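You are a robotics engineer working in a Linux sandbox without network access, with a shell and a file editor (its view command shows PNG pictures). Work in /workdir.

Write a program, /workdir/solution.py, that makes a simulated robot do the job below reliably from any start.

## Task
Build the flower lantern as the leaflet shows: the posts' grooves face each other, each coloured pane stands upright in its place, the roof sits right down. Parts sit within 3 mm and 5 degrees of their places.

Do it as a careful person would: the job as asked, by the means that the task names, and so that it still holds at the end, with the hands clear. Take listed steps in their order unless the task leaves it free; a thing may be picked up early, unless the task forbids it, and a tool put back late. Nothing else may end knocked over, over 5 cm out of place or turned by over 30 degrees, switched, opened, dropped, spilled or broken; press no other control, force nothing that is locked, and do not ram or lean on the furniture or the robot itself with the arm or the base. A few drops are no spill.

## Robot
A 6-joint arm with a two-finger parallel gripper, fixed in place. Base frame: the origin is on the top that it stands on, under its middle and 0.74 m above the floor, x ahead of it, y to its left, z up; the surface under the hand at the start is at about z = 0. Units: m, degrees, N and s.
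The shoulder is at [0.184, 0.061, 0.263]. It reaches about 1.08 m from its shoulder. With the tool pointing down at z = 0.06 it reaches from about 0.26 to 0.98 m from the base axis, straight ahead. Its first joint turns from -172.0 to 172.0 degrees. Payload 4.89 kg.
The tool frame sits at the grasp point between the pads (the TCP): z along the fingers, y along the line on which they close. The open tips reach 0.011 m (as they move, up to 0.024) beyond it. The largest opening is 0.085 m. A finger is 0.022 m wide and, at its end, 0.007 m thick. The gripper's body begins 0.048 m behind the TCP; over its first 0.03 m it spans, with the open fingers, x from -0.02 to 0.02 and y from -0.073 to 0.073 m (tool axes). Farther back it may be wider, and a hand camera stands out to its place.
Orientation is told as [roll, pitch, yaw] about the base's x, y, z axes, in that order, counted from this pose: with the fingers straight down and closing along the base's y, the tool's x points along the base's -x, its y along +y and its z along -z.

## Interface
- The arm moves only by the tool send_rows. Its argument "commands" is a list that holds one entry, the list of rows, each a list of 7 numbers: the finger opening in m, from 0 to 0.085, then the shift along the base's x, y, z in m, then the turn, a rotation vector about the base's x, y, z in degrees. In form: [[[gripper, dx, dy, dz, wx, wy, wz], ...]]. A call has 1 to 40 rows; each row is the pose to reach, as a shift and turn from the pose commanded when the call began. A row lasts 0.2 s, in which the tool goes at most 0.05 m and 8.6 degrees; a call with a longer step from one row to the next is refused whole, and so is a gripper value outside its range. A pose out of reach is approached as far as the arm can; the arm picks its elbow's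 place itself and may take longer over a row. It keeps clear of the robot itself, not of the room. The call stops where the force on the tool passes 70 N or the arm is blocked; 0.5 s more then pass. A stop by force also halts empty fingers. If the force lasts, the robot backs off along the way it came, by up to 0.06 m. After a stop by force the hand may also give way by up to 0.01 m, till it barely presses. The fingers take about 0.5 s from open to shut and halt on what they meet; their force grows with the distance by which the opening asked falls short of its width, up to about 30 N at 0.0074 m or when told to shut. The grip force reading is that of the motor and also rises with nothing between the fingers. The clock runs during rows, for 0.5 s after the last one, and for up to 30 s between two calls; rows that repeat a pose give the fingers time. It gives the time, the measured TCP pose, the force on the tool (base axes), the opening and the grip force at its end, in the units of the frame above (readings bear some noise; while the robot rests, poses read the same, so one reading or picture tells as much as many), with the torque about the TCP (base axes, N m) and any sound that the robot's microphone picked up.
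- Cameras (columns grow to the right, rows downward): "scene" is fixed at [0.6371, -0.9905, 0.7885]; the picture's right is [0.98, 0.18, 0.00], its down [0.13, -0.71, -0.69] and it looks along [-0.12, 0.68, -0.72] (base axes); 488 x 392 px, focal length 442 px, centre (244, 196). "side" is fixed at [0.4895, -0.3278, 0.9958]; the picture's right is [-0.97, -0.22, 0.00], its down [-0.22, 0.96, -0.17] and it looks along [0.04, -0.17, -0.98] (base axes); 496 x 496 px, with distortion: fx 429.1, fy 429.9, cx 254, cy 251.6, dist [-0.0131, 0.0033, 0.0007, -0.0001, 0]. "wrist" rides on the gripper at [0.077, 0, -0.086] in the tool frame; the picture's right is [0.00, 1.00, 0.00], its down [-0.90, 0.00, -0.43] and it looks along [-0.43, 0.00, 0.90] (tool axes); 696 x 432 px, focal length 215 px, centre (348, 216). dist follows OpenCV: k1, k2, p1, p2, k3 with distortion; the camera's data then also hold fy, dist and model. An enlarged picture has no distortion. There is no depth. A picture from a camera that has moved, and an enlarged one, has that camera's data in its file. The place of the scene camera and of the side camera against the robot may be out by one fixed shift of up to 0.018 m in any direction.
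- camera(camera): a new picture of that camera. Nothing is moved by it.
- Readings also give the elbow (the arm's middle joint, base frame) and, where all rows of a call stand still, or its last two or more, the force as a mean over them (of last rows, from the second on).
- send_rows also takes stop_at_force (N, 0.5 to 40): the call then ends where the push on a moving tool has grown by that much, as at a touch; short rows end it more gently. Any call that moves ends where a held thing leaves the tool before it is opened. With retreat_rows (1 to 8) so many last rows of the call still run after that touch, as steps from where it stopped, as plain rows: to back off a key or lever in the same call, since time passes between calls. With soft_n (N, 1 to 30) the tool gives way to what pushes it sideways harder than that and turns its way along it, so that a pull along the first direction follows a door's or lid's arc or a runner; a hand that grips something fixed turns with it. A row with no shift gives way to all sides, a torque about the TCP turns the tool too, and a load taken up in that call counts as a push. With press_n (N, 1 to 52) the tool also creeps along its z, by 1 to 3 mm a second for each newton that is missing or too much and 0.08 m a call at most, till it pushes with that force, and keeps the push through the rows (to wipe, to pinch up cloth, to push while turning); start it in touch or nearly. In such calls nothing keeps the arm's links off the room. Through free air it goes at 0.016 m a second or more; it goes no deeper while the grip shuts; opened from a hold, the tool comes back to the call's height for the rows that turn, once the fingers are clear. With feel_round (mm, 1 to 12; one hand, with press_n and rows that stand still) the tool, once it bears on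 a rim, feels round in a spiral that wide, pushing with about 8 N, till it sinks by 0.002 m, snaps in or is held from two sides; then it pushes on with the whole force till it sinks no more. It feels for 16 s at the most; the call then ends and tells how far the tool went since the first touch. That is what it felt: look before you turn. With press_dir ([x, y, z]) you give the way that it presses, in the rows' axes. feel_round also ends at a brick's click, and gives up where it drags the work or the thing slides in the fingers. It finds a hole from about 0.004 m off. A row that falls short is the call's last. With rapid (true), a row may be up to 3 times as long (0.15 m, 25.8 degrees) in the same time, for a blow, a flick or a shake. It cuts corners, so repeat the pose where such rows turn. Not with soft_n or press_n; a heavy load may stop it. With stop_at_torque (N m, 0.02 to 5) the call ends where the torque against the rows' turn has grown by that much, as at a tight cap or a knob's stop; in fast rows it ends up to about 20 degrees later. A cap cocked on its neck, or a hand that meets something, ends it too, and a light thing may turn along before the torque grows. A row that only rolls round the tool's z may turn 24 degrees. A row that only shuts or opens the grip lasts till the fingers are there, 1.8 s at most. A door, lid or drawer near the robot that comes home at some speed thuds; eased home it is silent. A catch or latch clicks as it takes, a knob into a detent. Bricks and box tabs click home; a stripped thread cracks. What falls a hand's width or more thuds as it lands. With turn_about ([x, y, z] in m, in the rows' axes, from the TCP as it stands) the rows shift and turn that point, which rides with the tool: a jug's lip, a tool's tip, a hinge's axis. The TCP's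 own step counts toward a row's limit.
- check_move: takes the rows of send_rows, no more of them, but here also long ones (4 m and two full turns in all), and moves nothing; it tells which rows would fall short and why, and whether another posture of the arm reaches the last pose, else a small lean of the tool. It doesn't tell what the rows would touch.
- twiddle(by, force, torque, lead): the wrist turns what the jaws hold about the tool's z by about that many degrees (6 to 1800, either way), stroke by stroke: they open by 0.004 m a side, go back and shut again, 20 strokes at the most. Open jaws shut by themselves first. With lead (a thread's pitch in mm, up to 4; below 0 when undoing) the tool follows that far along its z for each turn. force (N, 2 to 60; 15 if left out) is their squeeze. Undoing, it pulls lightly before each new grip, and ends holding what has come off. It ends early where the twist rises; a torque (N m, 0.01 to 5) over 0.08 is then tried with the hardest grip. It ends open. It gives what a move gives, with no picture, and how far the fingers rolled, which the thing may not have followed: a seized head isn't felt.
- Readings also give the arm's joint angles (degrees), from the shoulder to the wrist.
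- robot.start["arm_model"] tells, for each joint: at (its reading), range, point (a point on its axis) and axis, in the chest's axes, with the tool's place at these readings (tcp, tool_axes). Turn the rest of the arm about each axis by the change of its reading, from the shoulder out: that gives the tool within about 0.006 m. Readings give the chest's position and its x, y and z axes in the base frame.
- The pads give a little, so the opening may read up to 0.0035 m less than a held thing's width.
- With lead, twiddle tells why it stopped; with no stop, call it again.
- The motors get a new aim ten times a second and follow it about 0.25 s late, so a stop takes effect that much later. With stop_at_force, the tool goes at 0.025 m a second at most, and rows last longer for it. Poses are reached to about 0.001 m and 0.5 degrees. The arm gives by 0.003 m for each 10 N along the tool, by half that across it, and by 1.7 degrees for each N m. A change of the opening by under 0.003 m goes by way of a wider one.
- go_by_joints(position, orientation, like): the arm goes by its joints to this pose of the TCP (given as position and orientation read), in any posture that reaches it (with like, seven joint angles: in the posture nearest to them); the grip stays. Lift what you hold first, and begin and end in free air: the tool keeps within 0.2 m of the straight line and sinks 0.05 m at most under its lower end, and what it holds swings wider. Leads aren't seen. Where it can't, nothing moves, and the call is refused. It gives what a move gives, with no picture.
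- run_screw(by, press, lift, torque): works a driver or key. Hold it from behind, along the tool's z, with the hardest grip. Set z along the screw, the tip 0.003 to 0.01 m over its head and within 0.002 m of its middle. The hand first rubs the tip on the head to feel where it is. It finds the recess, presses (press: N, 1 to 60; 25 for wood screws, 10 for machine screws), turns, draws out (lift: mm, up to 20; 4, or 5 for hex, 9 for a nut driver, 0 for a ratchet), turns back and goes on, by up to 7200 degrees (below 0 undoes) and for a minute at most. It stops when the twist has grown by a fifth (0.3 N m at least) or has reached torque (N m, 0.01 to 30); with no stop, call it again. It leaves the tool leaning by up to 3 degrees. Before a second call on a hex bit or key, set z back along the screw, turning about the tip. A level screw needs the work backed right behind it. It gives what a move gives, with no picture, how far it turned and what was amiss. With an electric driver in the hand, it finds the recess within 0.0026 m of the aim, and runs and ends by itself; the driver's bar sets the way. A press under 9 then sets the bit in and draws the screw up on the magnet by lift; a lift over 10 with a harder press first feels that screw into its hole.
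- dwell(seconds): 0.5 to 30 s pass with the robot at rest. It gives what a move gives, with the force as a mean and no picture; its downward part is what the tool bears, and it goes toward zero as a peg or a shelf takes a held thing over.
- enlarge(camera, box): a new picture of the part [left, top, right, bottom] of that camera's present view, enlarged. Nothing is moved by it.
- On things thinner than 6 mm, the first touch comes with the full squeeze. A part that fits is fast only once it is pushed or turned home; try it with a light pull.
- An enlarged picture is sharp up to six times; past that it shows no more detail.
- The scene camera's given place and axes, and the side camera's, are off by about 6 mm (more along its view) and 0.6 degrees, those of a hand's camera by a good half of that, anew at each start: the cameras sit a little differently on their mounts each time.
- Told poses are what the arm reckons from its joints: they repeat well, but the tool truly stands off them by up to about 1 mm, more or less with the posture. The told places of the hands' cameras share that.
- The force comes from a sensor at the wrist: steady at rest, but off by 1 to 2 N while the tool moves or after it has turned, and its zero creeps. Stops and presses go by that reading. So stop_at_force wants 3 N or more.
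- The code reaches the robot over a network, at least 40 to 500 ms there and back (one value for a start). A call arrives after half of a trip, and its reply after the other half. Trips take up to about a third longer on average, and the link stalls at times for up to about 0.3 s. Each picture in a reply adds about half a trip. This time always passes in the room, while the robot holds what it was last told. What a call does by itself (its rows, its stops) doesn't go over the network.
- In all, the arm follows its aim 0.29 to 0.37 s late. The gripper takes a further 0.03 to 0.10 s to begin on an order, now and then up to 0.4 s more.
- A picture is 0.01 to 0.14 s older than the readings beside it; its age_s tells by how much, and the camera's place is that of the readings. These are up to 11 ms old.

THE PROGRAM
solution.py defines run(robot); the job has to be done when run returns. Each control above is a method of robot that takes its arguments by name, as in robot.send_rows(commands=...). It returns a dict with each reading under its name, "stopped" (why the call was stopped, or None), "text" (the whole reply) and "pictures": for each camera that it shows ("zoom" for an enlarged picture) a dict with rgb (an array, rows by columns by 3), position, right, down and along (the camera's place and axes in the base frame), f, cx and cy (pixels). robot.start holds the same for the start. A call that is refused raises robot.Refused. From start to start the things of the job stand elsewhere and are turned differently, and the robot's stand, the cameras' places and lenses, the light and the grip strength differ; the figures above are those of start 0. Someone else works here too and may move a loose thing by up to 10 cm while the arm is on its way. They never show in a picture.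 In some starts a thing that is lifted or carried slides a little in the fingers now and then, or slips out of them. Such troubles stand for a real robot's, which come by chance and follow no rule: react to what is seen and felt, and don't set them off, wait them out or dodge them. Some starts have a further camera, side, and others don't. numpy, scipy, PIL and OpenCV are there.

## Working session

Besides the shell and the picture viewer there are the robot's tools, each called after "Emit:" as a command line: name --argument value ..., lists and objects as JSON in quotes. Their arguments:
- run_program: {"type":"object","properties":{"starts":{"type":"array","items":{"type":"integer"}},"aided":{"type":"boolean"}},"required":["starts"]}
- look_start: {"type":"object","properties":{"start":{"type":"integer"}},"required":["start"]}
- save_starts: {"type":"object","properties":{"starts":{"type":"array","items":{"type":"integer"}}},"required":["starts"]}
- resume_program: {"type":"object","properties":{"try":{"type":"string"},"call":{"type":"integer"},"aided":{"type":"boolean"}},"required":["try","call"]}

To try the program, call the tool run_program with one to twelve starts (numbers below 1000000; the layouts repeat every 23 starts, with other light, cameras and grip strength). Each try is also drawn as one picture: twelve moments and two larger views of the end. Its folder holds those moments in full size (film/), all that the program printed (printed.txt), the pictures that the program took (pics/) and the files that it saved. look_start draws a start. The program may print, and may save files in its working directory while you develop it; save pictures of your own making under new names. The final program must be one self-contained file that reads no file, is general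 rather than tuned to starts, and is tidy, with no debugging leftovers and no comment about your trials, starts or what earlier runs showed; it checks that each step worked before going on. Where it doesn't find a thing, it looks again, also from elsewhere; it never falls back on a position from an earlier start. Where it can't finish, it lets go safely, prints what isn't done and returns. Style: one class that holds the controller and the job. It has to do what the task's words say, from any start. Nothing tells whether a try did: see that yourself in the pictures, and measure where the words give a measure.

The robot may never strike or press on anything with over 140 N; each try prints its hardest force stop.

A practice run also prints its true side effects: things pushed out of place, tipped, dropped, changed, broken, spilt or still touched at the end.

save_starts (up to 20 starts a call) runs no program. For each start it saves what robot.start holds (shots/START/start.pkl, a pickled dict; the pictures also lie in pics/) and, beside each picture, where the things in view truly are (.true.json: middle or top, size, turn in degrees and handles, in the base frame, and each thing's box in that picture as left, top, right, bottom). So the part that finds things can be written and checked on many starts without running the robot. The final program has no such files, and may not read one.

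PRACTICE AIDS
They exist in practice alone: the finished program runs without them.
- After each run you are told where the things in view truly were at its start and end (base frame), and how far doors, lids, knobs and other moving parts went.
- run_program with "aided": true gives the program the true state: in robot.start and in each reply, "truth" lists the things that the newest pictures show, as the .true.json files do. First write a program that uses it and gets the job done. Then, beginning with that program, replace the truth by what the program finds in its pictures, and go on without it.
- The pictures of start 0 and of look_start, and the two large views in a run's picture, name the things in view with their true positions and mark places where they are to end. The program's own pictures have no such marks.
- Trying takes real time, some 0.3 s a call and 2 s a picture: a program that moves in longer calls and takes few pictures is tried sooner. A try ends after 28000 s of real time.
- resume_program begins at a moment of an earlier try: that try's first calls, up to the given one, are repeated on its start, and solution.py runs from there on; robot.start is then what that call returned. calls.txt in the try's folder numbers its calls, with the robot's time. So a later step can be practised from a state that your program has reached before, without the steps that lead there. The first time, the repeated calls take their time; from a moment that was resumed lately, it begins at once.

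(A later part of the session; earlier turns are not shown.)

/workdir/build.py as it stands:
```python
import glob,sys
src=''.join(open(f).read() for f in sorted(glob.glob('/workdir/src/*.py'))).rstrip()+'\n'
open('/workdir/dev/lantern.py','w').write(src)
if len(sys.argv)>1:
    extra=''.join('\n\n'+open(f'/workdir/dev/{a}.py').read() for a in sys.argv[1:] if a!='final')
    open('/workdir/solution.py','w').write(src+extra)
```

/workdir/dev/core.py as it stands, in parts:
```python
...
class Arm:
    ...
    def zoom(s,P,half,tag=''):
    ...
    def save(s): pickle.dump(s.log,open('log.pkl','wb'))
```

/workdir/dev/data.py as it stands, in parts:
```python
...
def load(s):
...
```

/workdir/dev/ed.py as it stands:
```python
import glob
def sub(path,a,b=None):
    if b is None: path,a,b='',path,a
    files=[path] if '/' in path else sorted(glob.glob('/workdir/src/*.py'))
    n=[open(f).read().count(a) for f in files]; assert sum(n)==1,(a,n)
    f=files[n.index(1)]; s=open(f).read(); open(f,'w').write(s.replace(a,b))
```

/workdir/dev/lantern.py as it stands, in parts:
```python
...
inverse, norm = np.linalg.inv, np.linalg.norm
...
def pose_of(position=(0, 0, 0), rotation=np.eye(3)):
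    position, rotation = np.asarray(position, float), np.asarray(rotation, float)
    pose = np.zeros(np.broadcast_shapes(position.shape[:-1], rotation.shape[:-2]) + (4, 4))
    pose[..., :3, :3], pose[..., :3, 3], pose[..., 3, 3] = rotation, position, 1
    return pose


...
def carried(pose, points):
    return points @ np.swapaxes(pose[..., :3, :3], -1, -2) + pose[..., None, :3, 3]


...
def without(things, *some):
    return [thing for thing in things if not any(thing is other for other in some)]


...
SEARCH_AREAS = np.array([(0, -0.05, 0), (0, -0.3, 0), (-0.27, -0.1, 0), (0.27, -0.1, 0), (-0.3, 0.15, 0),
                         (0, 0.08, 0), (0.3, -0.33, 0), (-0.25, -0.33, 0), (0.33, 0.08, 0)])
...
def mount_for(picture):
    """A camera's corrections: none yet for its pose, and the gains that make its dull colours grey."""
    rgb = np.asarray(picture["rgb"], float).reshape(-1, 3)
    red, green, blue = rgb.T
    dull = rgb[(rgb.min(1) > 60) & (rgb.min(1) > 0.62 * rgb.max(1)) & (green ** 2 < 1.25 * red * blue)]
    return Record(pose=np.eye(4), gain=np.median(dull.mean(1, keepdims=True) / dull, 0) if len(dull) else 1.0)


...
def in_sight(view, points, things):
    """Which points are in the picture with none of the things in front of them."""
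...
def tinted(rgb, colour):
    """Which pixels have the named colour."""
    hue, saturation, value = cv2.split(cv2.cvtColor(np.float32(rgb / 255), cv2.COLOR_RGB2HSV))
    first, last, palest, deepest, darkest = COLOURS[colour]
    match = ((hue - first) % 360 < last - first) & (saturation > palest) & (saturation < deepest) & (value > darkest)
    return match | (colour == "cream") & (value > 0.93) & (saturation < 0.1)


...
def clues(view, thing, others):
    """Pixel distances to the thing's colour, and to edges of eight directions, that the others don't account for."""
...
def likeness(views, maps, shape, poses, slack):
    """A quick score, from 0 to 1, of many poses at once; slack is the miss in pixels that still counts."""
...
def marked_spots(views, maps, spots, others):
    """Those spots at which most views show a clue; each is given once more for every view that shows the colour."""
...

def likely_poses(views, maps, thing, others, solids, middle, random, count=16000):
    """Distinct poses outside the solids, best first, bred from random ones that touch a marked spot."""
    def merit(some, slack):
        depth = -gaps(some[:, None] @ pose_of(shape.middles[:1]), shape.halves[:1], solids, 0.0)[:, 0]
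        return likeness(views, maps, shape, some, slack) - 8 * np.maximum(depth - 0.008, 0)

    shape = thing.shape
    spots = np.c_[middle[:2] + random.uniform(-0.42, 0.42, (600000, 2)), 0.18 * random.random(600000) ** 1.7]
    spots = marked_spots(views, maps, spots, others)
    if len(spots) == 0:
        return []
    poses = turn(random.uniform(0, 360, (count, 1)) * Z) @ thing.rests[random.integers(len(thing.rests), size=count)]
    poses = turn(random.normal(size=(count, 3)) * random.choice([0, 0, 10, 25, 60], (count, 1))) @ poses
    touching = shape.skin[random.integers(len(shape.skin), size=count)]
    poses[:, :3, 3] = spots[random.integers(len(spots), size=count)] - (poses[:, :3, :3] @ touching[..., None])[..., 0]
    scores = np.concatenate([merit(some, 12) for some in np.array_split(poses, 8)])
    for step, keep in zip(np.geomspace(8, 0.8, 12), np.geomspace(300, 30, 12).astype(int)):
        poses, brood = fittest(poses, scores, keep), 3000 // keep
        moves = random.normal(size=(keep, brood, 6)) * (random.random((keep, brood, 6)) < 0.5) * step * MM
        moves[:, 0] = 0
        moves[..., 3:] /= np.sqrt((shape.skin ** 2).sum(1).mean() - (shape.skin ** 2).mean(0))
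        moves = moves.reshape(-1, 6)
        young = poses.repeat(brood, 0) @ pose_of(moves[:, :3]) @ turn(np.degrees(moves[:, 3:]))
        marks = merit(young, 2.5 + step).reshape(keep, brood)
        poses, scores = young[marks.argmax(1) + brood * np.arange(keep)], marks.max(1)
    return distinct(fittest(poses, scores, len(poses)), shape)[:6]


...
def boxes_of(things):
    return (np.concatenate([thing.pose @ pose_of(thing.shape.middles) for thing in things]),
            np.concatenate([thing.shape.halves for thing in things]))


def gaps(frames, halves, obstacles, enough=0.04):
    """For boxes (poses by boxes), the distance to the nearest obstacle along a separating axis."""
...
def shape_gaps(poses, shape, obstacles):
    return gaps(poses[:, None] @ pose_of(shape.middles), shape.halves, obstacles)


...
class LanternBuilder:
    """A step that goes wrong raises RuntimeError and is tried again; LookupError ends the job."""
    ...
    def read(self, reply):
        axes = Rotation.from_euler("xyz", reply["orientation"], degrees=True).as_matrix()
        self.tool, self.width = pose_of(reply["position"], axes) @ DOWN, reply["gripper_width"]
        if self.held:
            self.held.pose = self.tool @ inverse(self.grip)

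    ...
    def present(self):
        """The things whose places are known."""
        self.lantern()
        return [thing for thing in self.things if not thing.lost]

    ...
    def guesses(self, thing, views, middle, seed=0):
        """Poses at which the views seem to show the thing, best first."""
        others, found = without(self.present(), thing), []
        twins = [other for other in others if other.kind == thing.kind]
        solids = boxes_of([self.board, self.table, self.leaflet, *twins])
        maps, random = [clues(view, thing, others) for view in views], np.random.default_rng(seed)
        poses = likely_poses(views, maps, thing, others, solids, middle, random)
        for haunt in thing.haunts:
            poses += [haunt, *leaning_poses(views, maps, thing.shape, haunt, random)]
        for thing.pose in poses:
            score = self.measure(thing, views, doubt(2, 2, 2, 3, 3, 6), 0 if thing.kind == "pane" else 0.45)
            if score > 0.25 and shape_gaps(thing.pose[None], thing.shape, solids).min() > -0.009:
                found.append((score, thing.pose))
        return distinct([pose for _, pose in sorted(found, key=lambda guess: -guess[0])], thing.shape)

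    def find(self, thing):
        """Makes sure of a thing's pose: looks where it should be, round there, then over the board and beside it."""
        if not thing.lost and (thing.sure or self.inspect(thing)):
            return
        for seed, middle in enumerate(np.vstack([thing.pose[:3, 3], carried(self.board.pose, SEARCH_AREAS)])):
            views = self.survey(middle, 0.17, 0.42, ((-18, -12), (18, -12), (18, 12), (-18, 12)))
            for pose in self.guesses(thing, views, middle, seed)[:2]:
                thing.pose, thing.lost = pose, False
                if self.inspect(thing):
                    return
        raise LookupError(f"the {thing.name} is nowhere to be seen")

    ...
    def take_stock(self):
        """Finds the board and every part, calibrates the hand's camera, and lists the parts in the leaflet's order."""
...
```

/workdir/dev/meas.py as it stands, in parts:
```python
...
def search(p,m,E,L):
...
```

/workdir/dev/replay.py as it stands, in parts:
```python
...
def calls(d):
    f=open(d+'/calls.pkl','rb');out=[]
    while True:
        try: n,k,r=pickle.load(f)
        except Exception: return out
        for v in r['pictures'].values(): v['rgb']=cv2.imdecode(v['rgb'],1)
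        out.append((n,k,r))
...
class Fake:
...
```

```bash
cd /workdir; for s in 90019 80021 40031 30013 456791; do echo $s; awk '{print $4}' runs/033_start$s/calls.txt | cut -c1 | tr -d '\n' | sed 's/sesesssss/ PICK/g; s/eee/C/g'; echo; done; python - <<'E'
from PIL import Image
import glob
ds=sorted(glob.glob('/workdir/runs/033_*'))
W,H=366,294
im=Image.new('RGB',(W*4,H*3))
for i,d in enumerate(ds): im.paste(Image.open(sorted(glob.glob(d+'/film/*.png'))[-1]).resize((W,H)),(i%4*W,i//4*H))
im.save('/tmp/a.png');print([d[23:] for d in ds])
E
cmp solution.py runs/033_start90019/solution.py && echo same
```

```text
90019
sssccsesesesesesesesesesesesesesesesesesesesesesesesesesesesesesesesesesesesesesesesese PICKCssCssssssese PICKCssCsssssssese PICKCssCsssssssese PICKCssCsssssssese PICKCssCsssssssese PICKCssCsssssssese PICKCssCsssssssese PICKCssCsssssssese PICKCssCsssssssesesesese PICKCssCsssssseses
80021
sssccsesesesesesesesesesesesese PICKCssCssssssese PICKCssCsssssssese PICKCssCsssssssese PICKCssCsssssssese PICKCssCsssssssese PICKCssCssCsssCssssCsssese PICKCssCsssssssese PICKCssCsssssssese PICKCssCsssssssesesesese PICKCssCssssssseses
40031
sssccsesesesesesesesesesesesese PICKCssCssssssese PICKCssCsssssssese PICKCssCsssssssese PICKCssCsssssssese PICKCssCsssssssese PICKCssCsssssssese PICKCssCsssssssese PICKCssCsssssssese PICKCssCsssssssesesesese PICKssesesesesesese PICKCssCssssssseses
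30013
sssccsesesesesesesesesesesesese PICKCssCssssssese PICKCssCsssssssese PICKCssCsssssssese PICKCssCsssssssese PICKCssCsssssssese PICKCssCssssCssssese PICKCssCsssssssese PICKCssCsssssssese PICKCssCsssssssesesesese PICKCssCssssssseses
456791
sssccsesesesesesesesesesesesese PICKCssCssssssese PICKCssCsssssssese PICKCssCsssssssese PICKCssCsssssssese PICKCssCsssssssese PICKCssCsssssssese PICKCssCsssssssese PICKCssCsssssssese PICKCssCssssCssssesesesese PICKCssCsssssseses
['10007', '123457', '20011', '30013', '40031', '456791', '50021', '60017', '70001', '80021', '90019', '987659']
same
```

View /tmp/a.png

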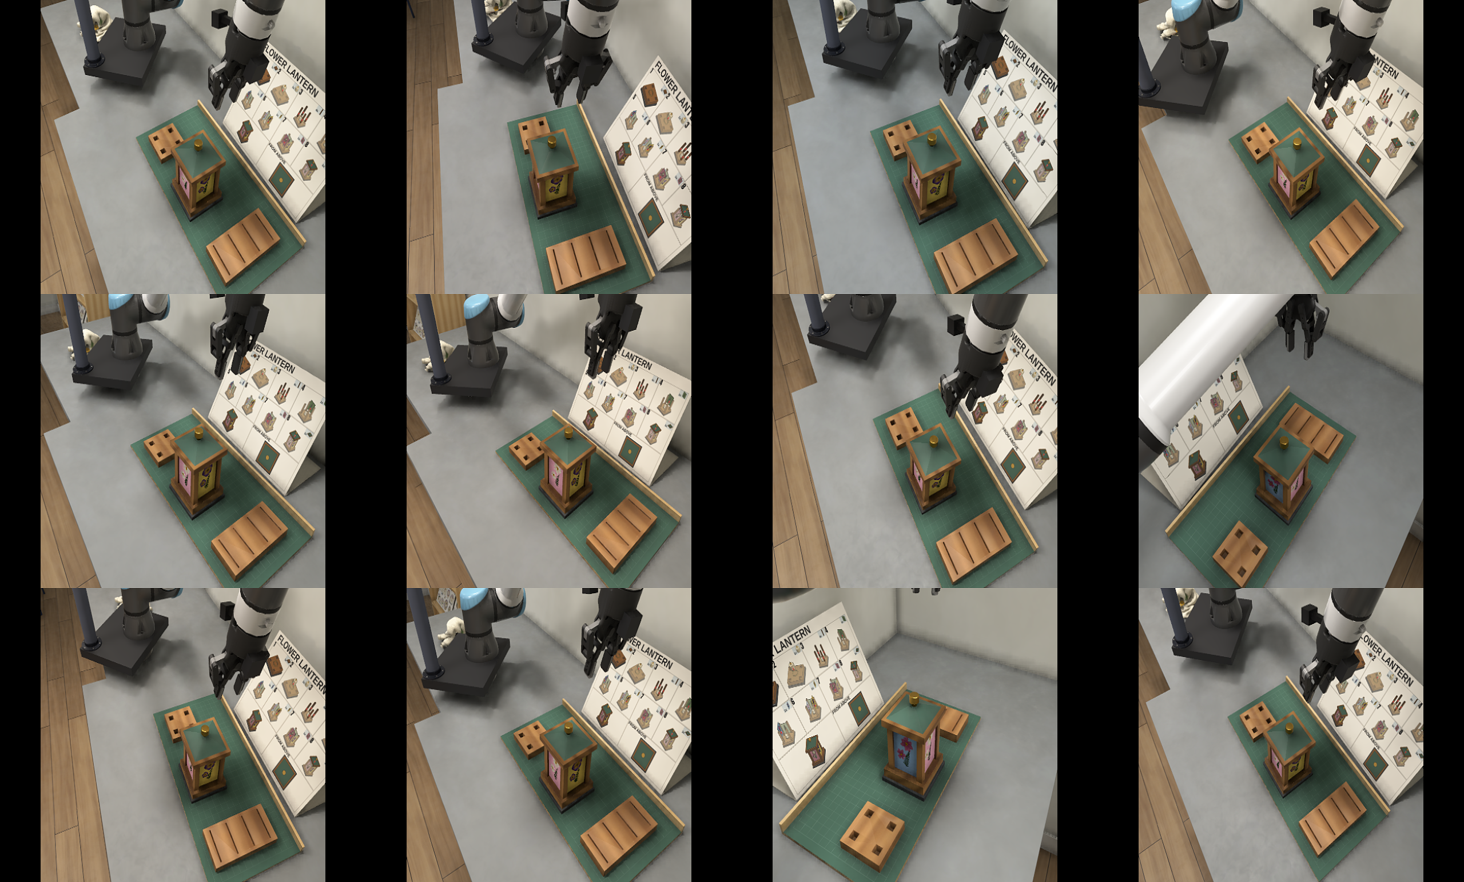

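```bash
cd /workdir; python - <<'E'
from PIL import Image,ImageDraw
import glob
fs=sorted(glob.glob('/workdir/runs/033_start90019/pics/*zoom.png'))
fs=fs[:3]+fs[10:43]
W,H=232,144
im=Image.new('RGB',(W*6,H*6))
for i,f in enumerate(fs):
    a=Image.open(f).convert('RGB').resize((W,H));ImageDraw.Draw(a).text((3,3),f[-12:-9],fill='red');im.paste(a,(i%6*W,i//6*H))
im.save('/tmp/a.png')
E
```

```text
(no output)
```

View /tmp/a.png

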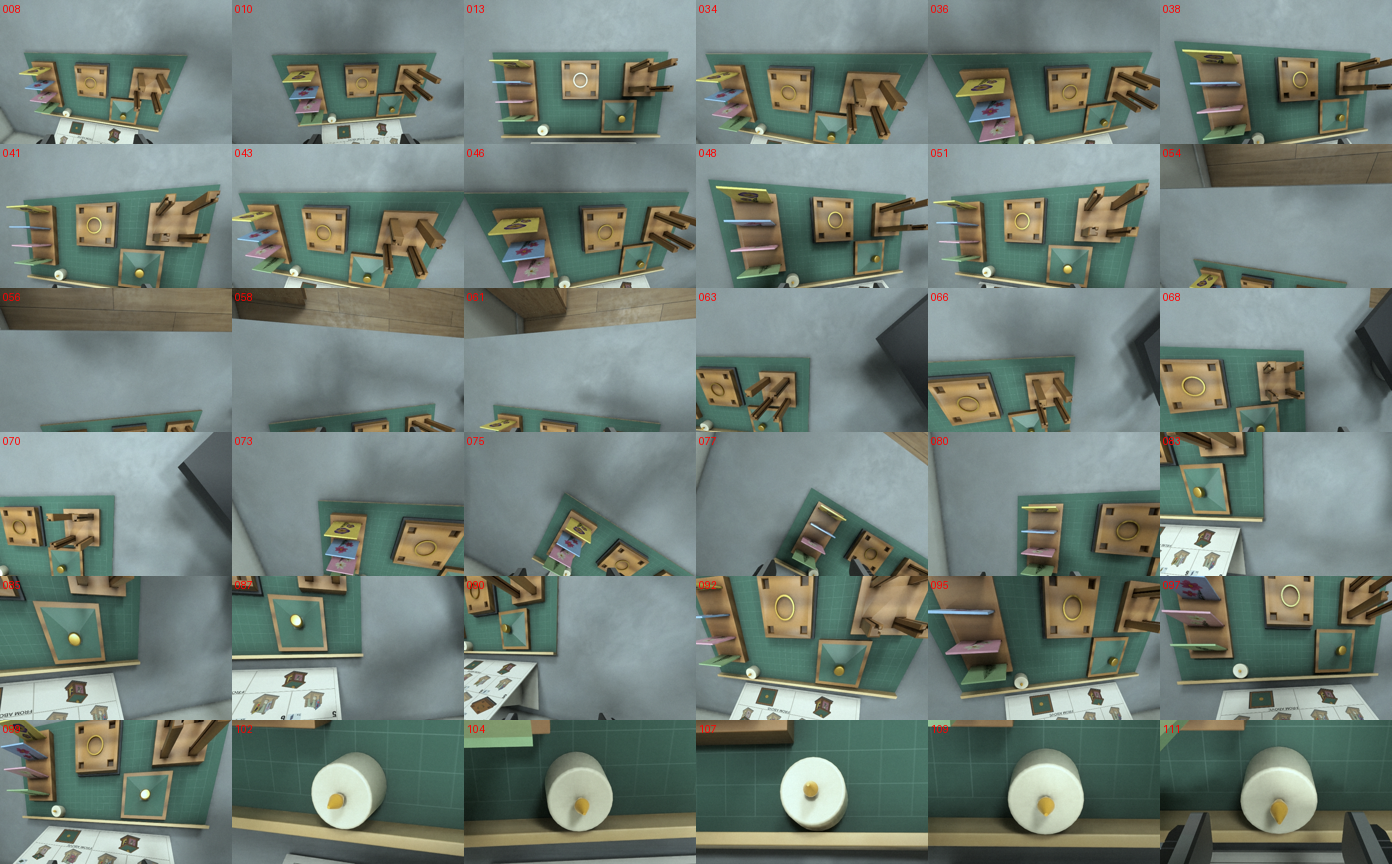

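```bash
cd /workdir; python build.py harness first; cat dev/mksearch.py dev/evsearch.py; ls -la dev/*.pkl
```

```text
"""collects every guesses() situation after taking stock from recorded runs, with the pose that was confirmed next"""
import sys,glob,io,contextlib,pickle,os,multiprocessing
import replay as RP,numpy as np
def go(d):
    G={};exec(open(d+'/solution.py').read(),G);B=G['LanternBuilder'];job=B(RP.Fake(d));out=[];pend=[]
    if not any('guesses' in l and int(l.split()[0][1:])>30 for l in open(d+'/log.txt')): return []
    for f in G['SETUP']: f(job)
    g0,r0=B.guesses,B.recognise
    def g(s,t,views,middle,*a):
        if s.parts:
            T=[dict(name=x.name,pose=x.pose,colour=x.colour,kind=x.kind,lost=x.lost,me=x is t) for x in s.things]
            V=[(np.uint8(v.rgb.clip(0,255).round()),G['eye_of'](v),v.f,v.centre,v.screens[0].pose) for v in views]
            e=dict(tag='%s#%d'%(os.path.basename(d),s.robot.n),things=T,views=V,middle=middle,true=None);out.append(e);pend.append((t,e))
        return g0(s,t,views,middle,*a)
    def r(s,t,*a):
        ok=r0(s,t,*a)
        if ok:
            for x,e in pend:
                if x is t: e['true']=t.pose
            pend[:]=[p for p in pend if p[0] is not t]
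        return ok
    B.guesses,B.recognise=g,r
    try:
        with contextlib.redirect_stdout(io.StringIO()): job.build()
    except (RP.End,Exception) as e: pass
    return out
ds=sorted(sum([glob.glob('/workdir/runs/'+a+'*') for a in sys.argv[2:]],[]))
R=sum(multiprocessing.Pool(2).map(go,ds,1),[])
pickle.dump(R,open(sys.argv[1],'wb'));print(len(R),sum(e['true'] is not None for e in R))
import sys,pickle,multiprocessing,time
from stored import *
S={'board':BOARD,'stand, rack and rail':FITTINGS,'table':TABLE,'wall':WALL,'leaflet':LEAFLET}
def setup(e):
    job=LanternBuilder(Record(start=dict(position=[.4,-.4,.4],orientation=[0,0,0],gripper_width=.085)))
    for t in e['things']:
        x=job.add(t['name'],t['pose'],t['colour'],None,t['kind']) if t['kind'] else [r for r in job.room if r.name==t['name']][0];x.pose=t['pose'];x.lost=t['lost']
        if t['me']: me=x
        if t['name'] in('board','base'): setattr(job,t['name'],x)
    V=[Record(rgb=np.float32(r),told=eye,mount=Record(pose=np.eye(4)),f=f,centre=c,screens=[Record(pose=tool,shape=hand_shape(.085))]) for r,eye,f,c,tool in e['views']]
    return job,me,V
def go(e):
    job,me,V=setup(e);t=time.process_time()
    if e['true'] is None and e['tag'].startswith('014_start322') and me.kind=='post': e['true']=job.board.pose@shift(-.022,-.0158,.1103)@turn(179*Z)
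    if e['true'] is None: return
    vis=sum(in_picture(v,project(v,e['true'][:3,3])) for v in V)
    if vis<3: return
    res=[]
    for seed in (0,1):
        g=job.guesses(me,V,e['middle'],seed);res.append([int(norm((p-e['true'])[:3,3])*1e3) for p in g[:2]])
    return e['tag'],me.name,res,[min(r+[99])<6 for r in res],time.process_time()-t
if __name__=='__main__':
    E=sum([pickle.load(open(f,'rb')) for f in sys.argv[1:]],[])
    R=[r for r in multiprocessing.Pool(2).map(go,E,1) if r]
    for r in R:
        if not all(r[3]): print(r[:3])
    print(len(R),np.mean([r[3] for r in R]),np.mean([r[4] for r in R])/2)
-rw-r--r-- 1 agent agent 202262900 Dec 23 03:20 dev/s1.pkl
```

Emit:
run_program --starts '[90019]'

```text
start 90019: the program ran to its end; ended at 98 s after 58 calls; force stops 0; side effects: none; picture: runs/034_start90019/film.png
truly, at the start (base frame, m): lantern post middle [0.371, -0.287, 0.08], turned 45.0 degrees; lantern post middle [0.413, -0.33, 0.08], turned -45.0 degrees; lantern post middle [0.416, -0.241, 0.08], turned -135.0 degrees; lantern post middle [0.459, -0.284, 0.08], turned 135.0 degrees; pink flower pane middle [0.752, -0.528, 0.067], turned -45.0 degrees; yellow flower pane middle [0.675, -0.605, 0.067], turned -45.0 degrees; green flower pane middle [0.791, -0.489, 0.067], turned -45.0 degrees; blue flower pane middle [0.713, -0.566, 0.067], turned -45.0 degrees; battery candle middle [0.783, -0.403, 0.033], turned -12.0 degrees; lantern roof middle [0.552, -0.24, 0.038], turned -45.0 degrees; lantern base middle [0.561, -0.429, 0.029], turned -45.0 degrees; lantern work board middle [0.6, -0.39, 0.017], turned -45.0 degrees; lantern leaflet middle [0.786, -0.188, 0.133], turned -45.0 degrees
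truly, at the end (base frame, m): lantern post middle [0.371, -0.287, 0.08], turned 45.0 degrees; lantern post middle [0.413, -0.33, 0.08], turned -45.0 degrees; lantern post middle [0.416, -0.241, 0.08], turned -135.0 degrees; lantern post middle [0.459, -0.284, 0.08], turned 135.0 degrees; pink flower pane middle [0.752, -0.528, 0.067], turned -45.0 degrees; yellow flower pane middle [0.675, -0.605, 0.067], turned -45.0 degrees; green flower pane middle [0.791, -0.489, 0.067], turned -45.0 degrees; blue flower pane middle [0.713, -0.566, 0.067], turned -45.0 degrees; battery candle middle [0.562, -0.429, 0.067], turned -77.0 degrees; lantern roof middle [0.552, -0.24, 0.038], turned -45.0 degrees; lantern base middle [0.561, -0.429, 0.029], turned -45.0 degrees; lantern work board middle [0.6, -0.39, 0.017], turned -45.0 degrees; lantern leaflet middle [0.786, -0.188, 0.133], turned -45.0 degrees
The lantern is built.
cpu 12
```

```bash
cd /workdir; grep -v "post\|pane" runs/034_start90019/log.txt | cut -c1-170
```

```text
#5 locate_board [ 601.4 -391.2   -0. ] [  0.    0.  -44.9] 
#11 calibrate mount [ 3.1  2.7 -4.2] [ 0.2 -0.1  0.3] board [ 600.2 -387.8   -0.7] [  0.1   0.  -45.2] 0.61 
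#11 guesses base 1 [ -0.6 -55.3  44.2] [  0.   -0.1 -90.1] 
#11 guesses roof 1 [-140.1   71.6   24.2] [-0.   0.1 90. ] 
#11 guesses candle 3 [138.5 119.3  24. ] [  0.    0.1 127.1] | [129.9 107.8  64.4] [-13.4 -17.4 -81. ] 
#25 calibrate mount [-1.   0.8 -5.1] [0.  0.1 0.2] board [ 601.1 -389.6   -0.2] [  0.    0.1 -45.1] 0.73 
#25 recognise base True [ -0.3 -55.1  42.9] [  0.1  -0.  -90. ] [0.83] 
#31 recognise candle True [138.4 119.9  24. ] [-0.  -0.1 -0.2] [0.79] 
#31 plan_move candle cost 1.7 w 0.038 rooms [8.63 4.  ] pick [ 0. -0. 45.] to base [ 0.  0. 15.] [  0.   0. -60.] lean 0 
#33 still_there candle [138.8 119.4  24. ] [-0.  -0.1 -0.2] [0.92 0.92] 
#35 still_there candle [138.7 119.4  23.5] [-0.  -0.1 -0.3] [0.91 0.9 ] 
#39 pick candle w 0.0377 grip [ -0.   -0.  -16.9] [ -0.   0. -90.] 
#43 check_hold 0.78 0.77 grip [  0.8  -0.2 -17.9] [  0.  -0. -90.] off [-0.3  0.8 43.4] [-0.2  0.1 -0. ] 
#48 check_hold 0.80 0.80 grip [  0.8  -0.1 -18.2] [  0.  -0. -90.] off [ 0.2 -0.  15.3] [-0.2  0.1  0.1] 
   #51 stopped in row 3: the force on the tool changed by as much a [] [0.5609, -0.4285, 0.0754] 87.3
#53 put candle off [ 0.2  0.5 -0.5] [-0.2  0.1  0.2] 
#57 sits_right candle True [0.84 0.84] off [ 0.4 -0.3 -0.1] [ -0.    0.  -59.5] base [ -0.5 -55.4  43. ] [-0.  -0.1  0. ] 
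The lantern is built.
cpu 12
```

```bash
cd /workdir; cat > /tmp/t6.py <<'E'
from stored import *
import json
from PIL import Image
d='/workdir/runs/033_start90019/pics/'
w=np.array(Image.open(d+'006_wrist.png').convert('RGB'))
g=mount_for(dict(rgb=w)).gain;print(g)
rows=[]
for n,(x,y) in (('008',(66,113)),('010',(100,118)),('013',(79,130)),('041',(60,130)),('051',(60,128))):
    rgb=cv2.GaussianBlur(np.float32(np.array(Image.open(d+n+'_zoom.png').convert('RGB'))*g),(0,0),.7)
    x,y=x*3,y*3;c=rgb[y-30:y+30,x-30:x+30]
    h=cv2.cvtColor(c/255,cv2.COLOR_RGB2HSV)[20:40,20:40].reshape(-1,3)
    print(n,np.percentile(h,[10,50,90],axis=0).T.round(2).tolist(),'table',np.median(rgb[20:100,200:500].reshape(-1,3),0),'own gain',mount_for(dict(rgb=np.array(Image.open(d+n+'_zoom.png').convert('RGB')))).gain)
    rows.append(np.vstack([c.clip(0,255),np.repeat(tinted(c,'cream')[...,None]*255,3,2)]))
Image.fromarray(np.uint8(np.hstack(rows))).resize((1200,480),0).save('/tmp/a.png')
E
./p /tmp/t6.py
```

```text
[1.08 0.97 0.96]
008 [[36.29, 39.83, 49.55], [0.13, 0.15, 0.33], [0.58, 0.92, 0.99]] table [164.24 164.51 166.62] own gain [1.09 0.97 0.96]
010 [[38.42, 43.31, 47.93], [0.11, 0.13, 0.18], [0.51, 0.86, 0.9]] table [119.74 120.3  120.7 ] own gain [1.09 0.97 0.96]
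013 [[37.29, 40.16, 42.5], [0.11, 0.13, 0.29], [0.89, 0.97, 0.99]] table [171.78 171.83 174.04] own gain [1.09 0.97 0.96]
041 [[37.34, 40.66, 43.71], [0.12, 0.14, 0.32], [0.71, 0.94, 0.98]] table [168.45 168.5  170.54] own gain [1.08 0.97 0.96]
051 [[33.5, 38.5, 42.56], [0.12, 0.14, 0.33], [0.77, 0.98, 1.02]] table [173.99 174.   176.03] own gain [1.08 0.97 0.96]
```

View /tmp/a.png

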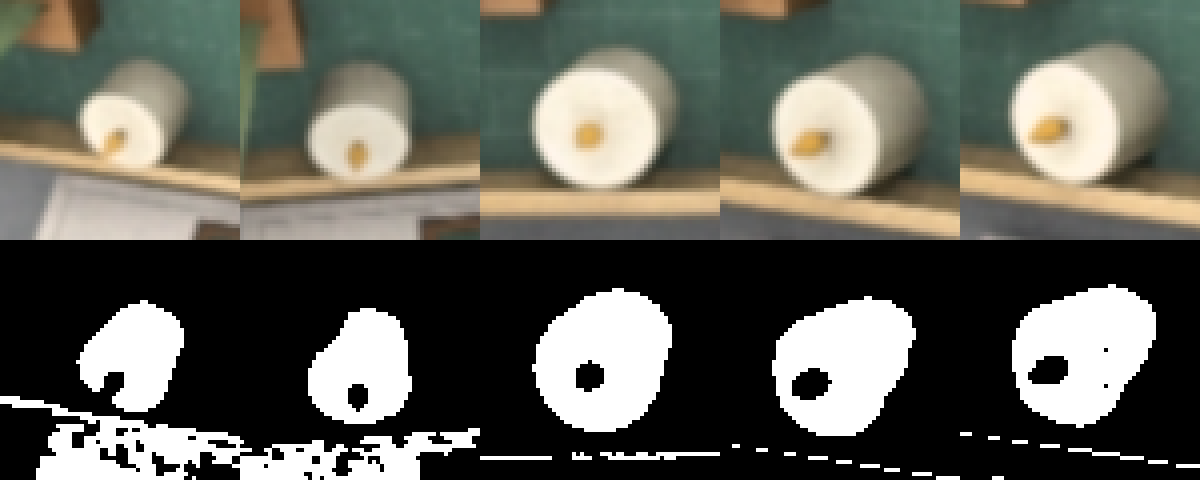

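```bash
cd /workdir; cat > dev/evfirst.py <<'E'
"""first candle search of recorded runs, several seeds"""
import sys,glob,re,multiprocessing,io,contextlib
from stored import *
class Done(BaseException): pass
def go(d):
    m=re.search(r'recognise candle True \[(.*?)\]',open(d+'/log.txt').read())
    if not m: return
    true=np.array(m.group(1).split(),float)/1e3
    import pickle,cv2
    def calls(d):
        f=open(d+'/calls.pkl','rb');out=[]
        for _ in range(20):
            n,k,r=pickle.load(f)
            for v in r['pictures'].values(): v['rgb']=cv2.imdecode(v['rgb'],1)
            out.append((n,k,r))
        return out
    RP.calls=calls
    job=LanternBuilder(RP.Fake(d));g0=job.guesses;res=[]
    def g(t,views,middle,seed=0):
        if t.kind!='candle': return g0(t,views,middle,seed)
        p=carried(job.board.pose,true[None])[0]
        res.append(int(sum(in_sight(v,p[None]+.016*Z,without(job.present(),t))[0] for v in views)))
        for s in range(4):
            e=[norm(q[:3,3]-p)<.008 for q in g0(t,views,middle,s)];res.append(e.index(True) if True in e else -1)
        raise Done
    job.guesses=g
    try: job.take_stock()
    except (Done,RP.End): pass
    return d[14:],(true*1e3).round(),res
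if __name__=='__main__':
    ds=sorted(sum([glob.glob('/workdir/runs/'+a+'*') for a in sys.argv[1:]],[]))
    R=[r for r in multiprocessing.Pool(2).map(go,ds,1) if r and r[2]]
    for r in R:
        if any(r[2][1:]): print(*r)
    print(len(R),np.mean([np.array(r[2][1:])==0 for r in R]))
E
time ./p dev/evfirst.py 024 031 032 034
```

```text
024_start350 [  47. -306.   15.] [0, -1, -1, -1, -1]
031_start373 [  47. -305.   15.] [0, -1, -1, -1, -1]
032_start388 [139. 120.  24.] [3, 0, -1, 0, 0]
33 0.9318181818181818
real	3m35.667s
user	6m32.549s
sys	0m19.963s
```

```bash
cd /workdir; cat > /tmp/t7.py <<'E'
from stored import *
from PIL import Image
class Done(BaseException): pass
job=LanternBuilder(RP.Fake('/workdir/runs/034_start90019'));g0=job.guesses
def g(t,views,middle,seed=0):
    if t.kind!='candle': return g0(t,views,middle,seed)
    p=carried(job.board.pose,np.array([[.1385,.1195,.024]]))[0]
    others=without(job.present(),t);maps=[clues(v,t,others) for v in views]
    random=np.random.default_rng(0)
    spots = np.c_[middle[:2] + random.uniform(-0.42, 0.42, (600000, 2)), 0.18 * random.random(600000) ** 1.7]
    s=marked_spots(views,maps,spots,others);print(len(s),(norm(s-p,axis=1)<.03).sum())
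    ims=[]
    for v,m in zip(views,maps):
        im=v.rgb.clip(0,255).copy();im[m[8]==0]=(255,0,255);im[m[:8].min(0)==0]=(255,0,0);ims.append(im[216:])
    Image.fromarray(np.uint8(np.vstack(ims))).save('/tmp/a.png')
    print(likeness(views,maps,t.shape,pose_of(p)[None],3.3))
    solids = boxes_of([job.board, job.table, job.leaflet])
    for sd in range(6):
        P=np.array(likely_poses(views,maps,t,others,solids,middle,np.random.default_rng(sd)))
        print((norm(P[:,:3,3]-p,axis=1)*1e3).round(),likeness(views,maps,t.shape,P,3.3),P[:,2,2])
    raise Done
job.guesses=g
try: job.take_stock()
except Done: pass
E
./p /tmp/t7.py
```

```text
12200 4177
[0.62]
[ 1.  6. 47. 47.  6.  4.] [0.75 0.72 0.48 0.48 0.68 0.67] [-1.   -0.97  0.99  0.93  0.16  0.98]
[ 5.  1. 54. 58.] [0.73 0.71 0.46 0.41] [-0.96  1.    0.97  0.92]
[ 1.  6. 50.  7. 50.  2.] [0.74 0.72 0.5  0.68 0.48 0.67] [-1.   -0.94  0.95  0.16  0.92  0.99]
[ 1.  8. 51. 53.  8. 16.] [0.73 0.7  0.49 0.47 0.67 0.67] [-1.   -0.96  0.95  0.98  0.18 -0.95]
[ 1.  4.  4. 10. 50.] [0.74 0.73 0.7  0.7  0.48] [-1.   -0.99 -0.98 -0.95  0.92]
[ 2.  6.  2. 48. 51.] [0.74 0.74 0.7  0.47 0.46] [-0.99 -0.95 -0.99  0.84  0.96]
```

View /tmp/a.png

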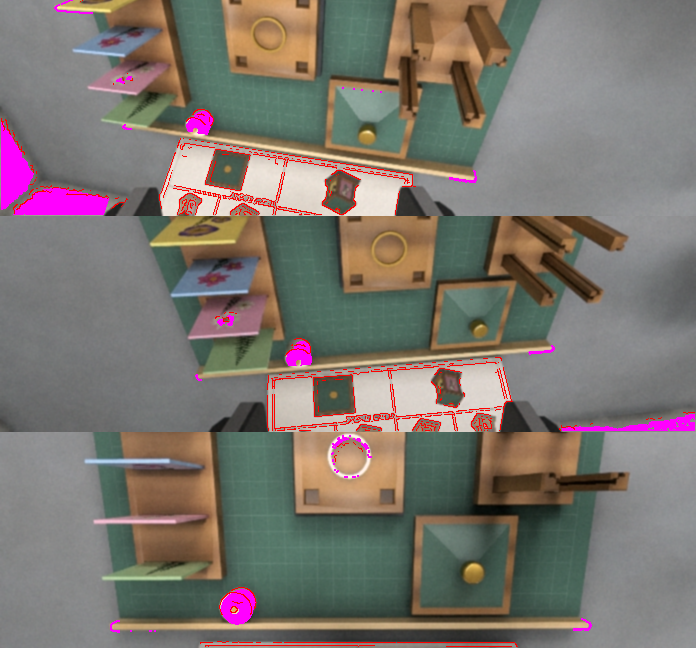

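```bash
cd /workdir; cat > /tmp/e.py <<'E'
from ed import sub
sub('''            if score > 0.25 and shape_gaps(thing.pose[None], thing.shape, solids).min() > -0.009:
''','''            if score > 0.25 and depth_in(solids, thing.pose[None], thing.shape)[0] < 0.009:
''')
sub('''        depth = -gaps(some[:, None] @ pose_of(shape.middles[:1]), shape.halves[:1], solids, 0.0)[:, 0]
        return likeness(views, maps, shape, some, slack) - 8 * np.maximum(depth - 0.008, 0)
''','''        return likeness(views, maps, shape, some, slack) - 8 * np.maximum(depth_in(solids, some, shape) - 0.008, 0)
''')
sub('''def likely_poses(''','''def depth_in(solids, poses, shape):
    """How deep the shape's main body lies in the solids; which end of it is up is settled later."""
    return -gaps(poses[:, None] @ pose_of(shape.middles[:1]), shape.halves[:1], solids, 0.0)[:, 0]


def likely_poses(''')
sub('''enumerate(np.vstack([thing.pose[:3, 3], carried(self.board.pose, SEARCH_AREAS)])):''','''enumerate(2 * [thing.pose[:3, 3], *carried(self.board.pose, SEARCH_AREAS)]):''')
E
./p /tmp/e.py; python build.py; awk 'length>120' dev/lantern.py | wc -l; time ./p dev/evfirst.py 024 031 032 034; time ./p dev/evsearch.py dev/s1.pkl
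```

```text
0
024_start350 [  47. -306.   15.] [0, -1, -1, -1, -1]
031_start373 [  47. -305.   15.] [0, -1, -1, -1, -1]
33 0.9393939393939394
('013_start314#213', 'blue pane', [[0, 8], [8, 47]])
('014_start322#167', 'post', [[63, 44], [41, 29]])
('014_start323#535', 'post', [[], []])
34 0.9264705882352942 2.226048178367647
real	3m37.293s
user	6m35.166s
sys	0m18.974s

real	1m20.985s
user	2m26.112s
sys	0m6.491s
```

```bash
cd /workdir; python build.py final; cp solution.py dev/final_035.py
```

```text
(no output)
```

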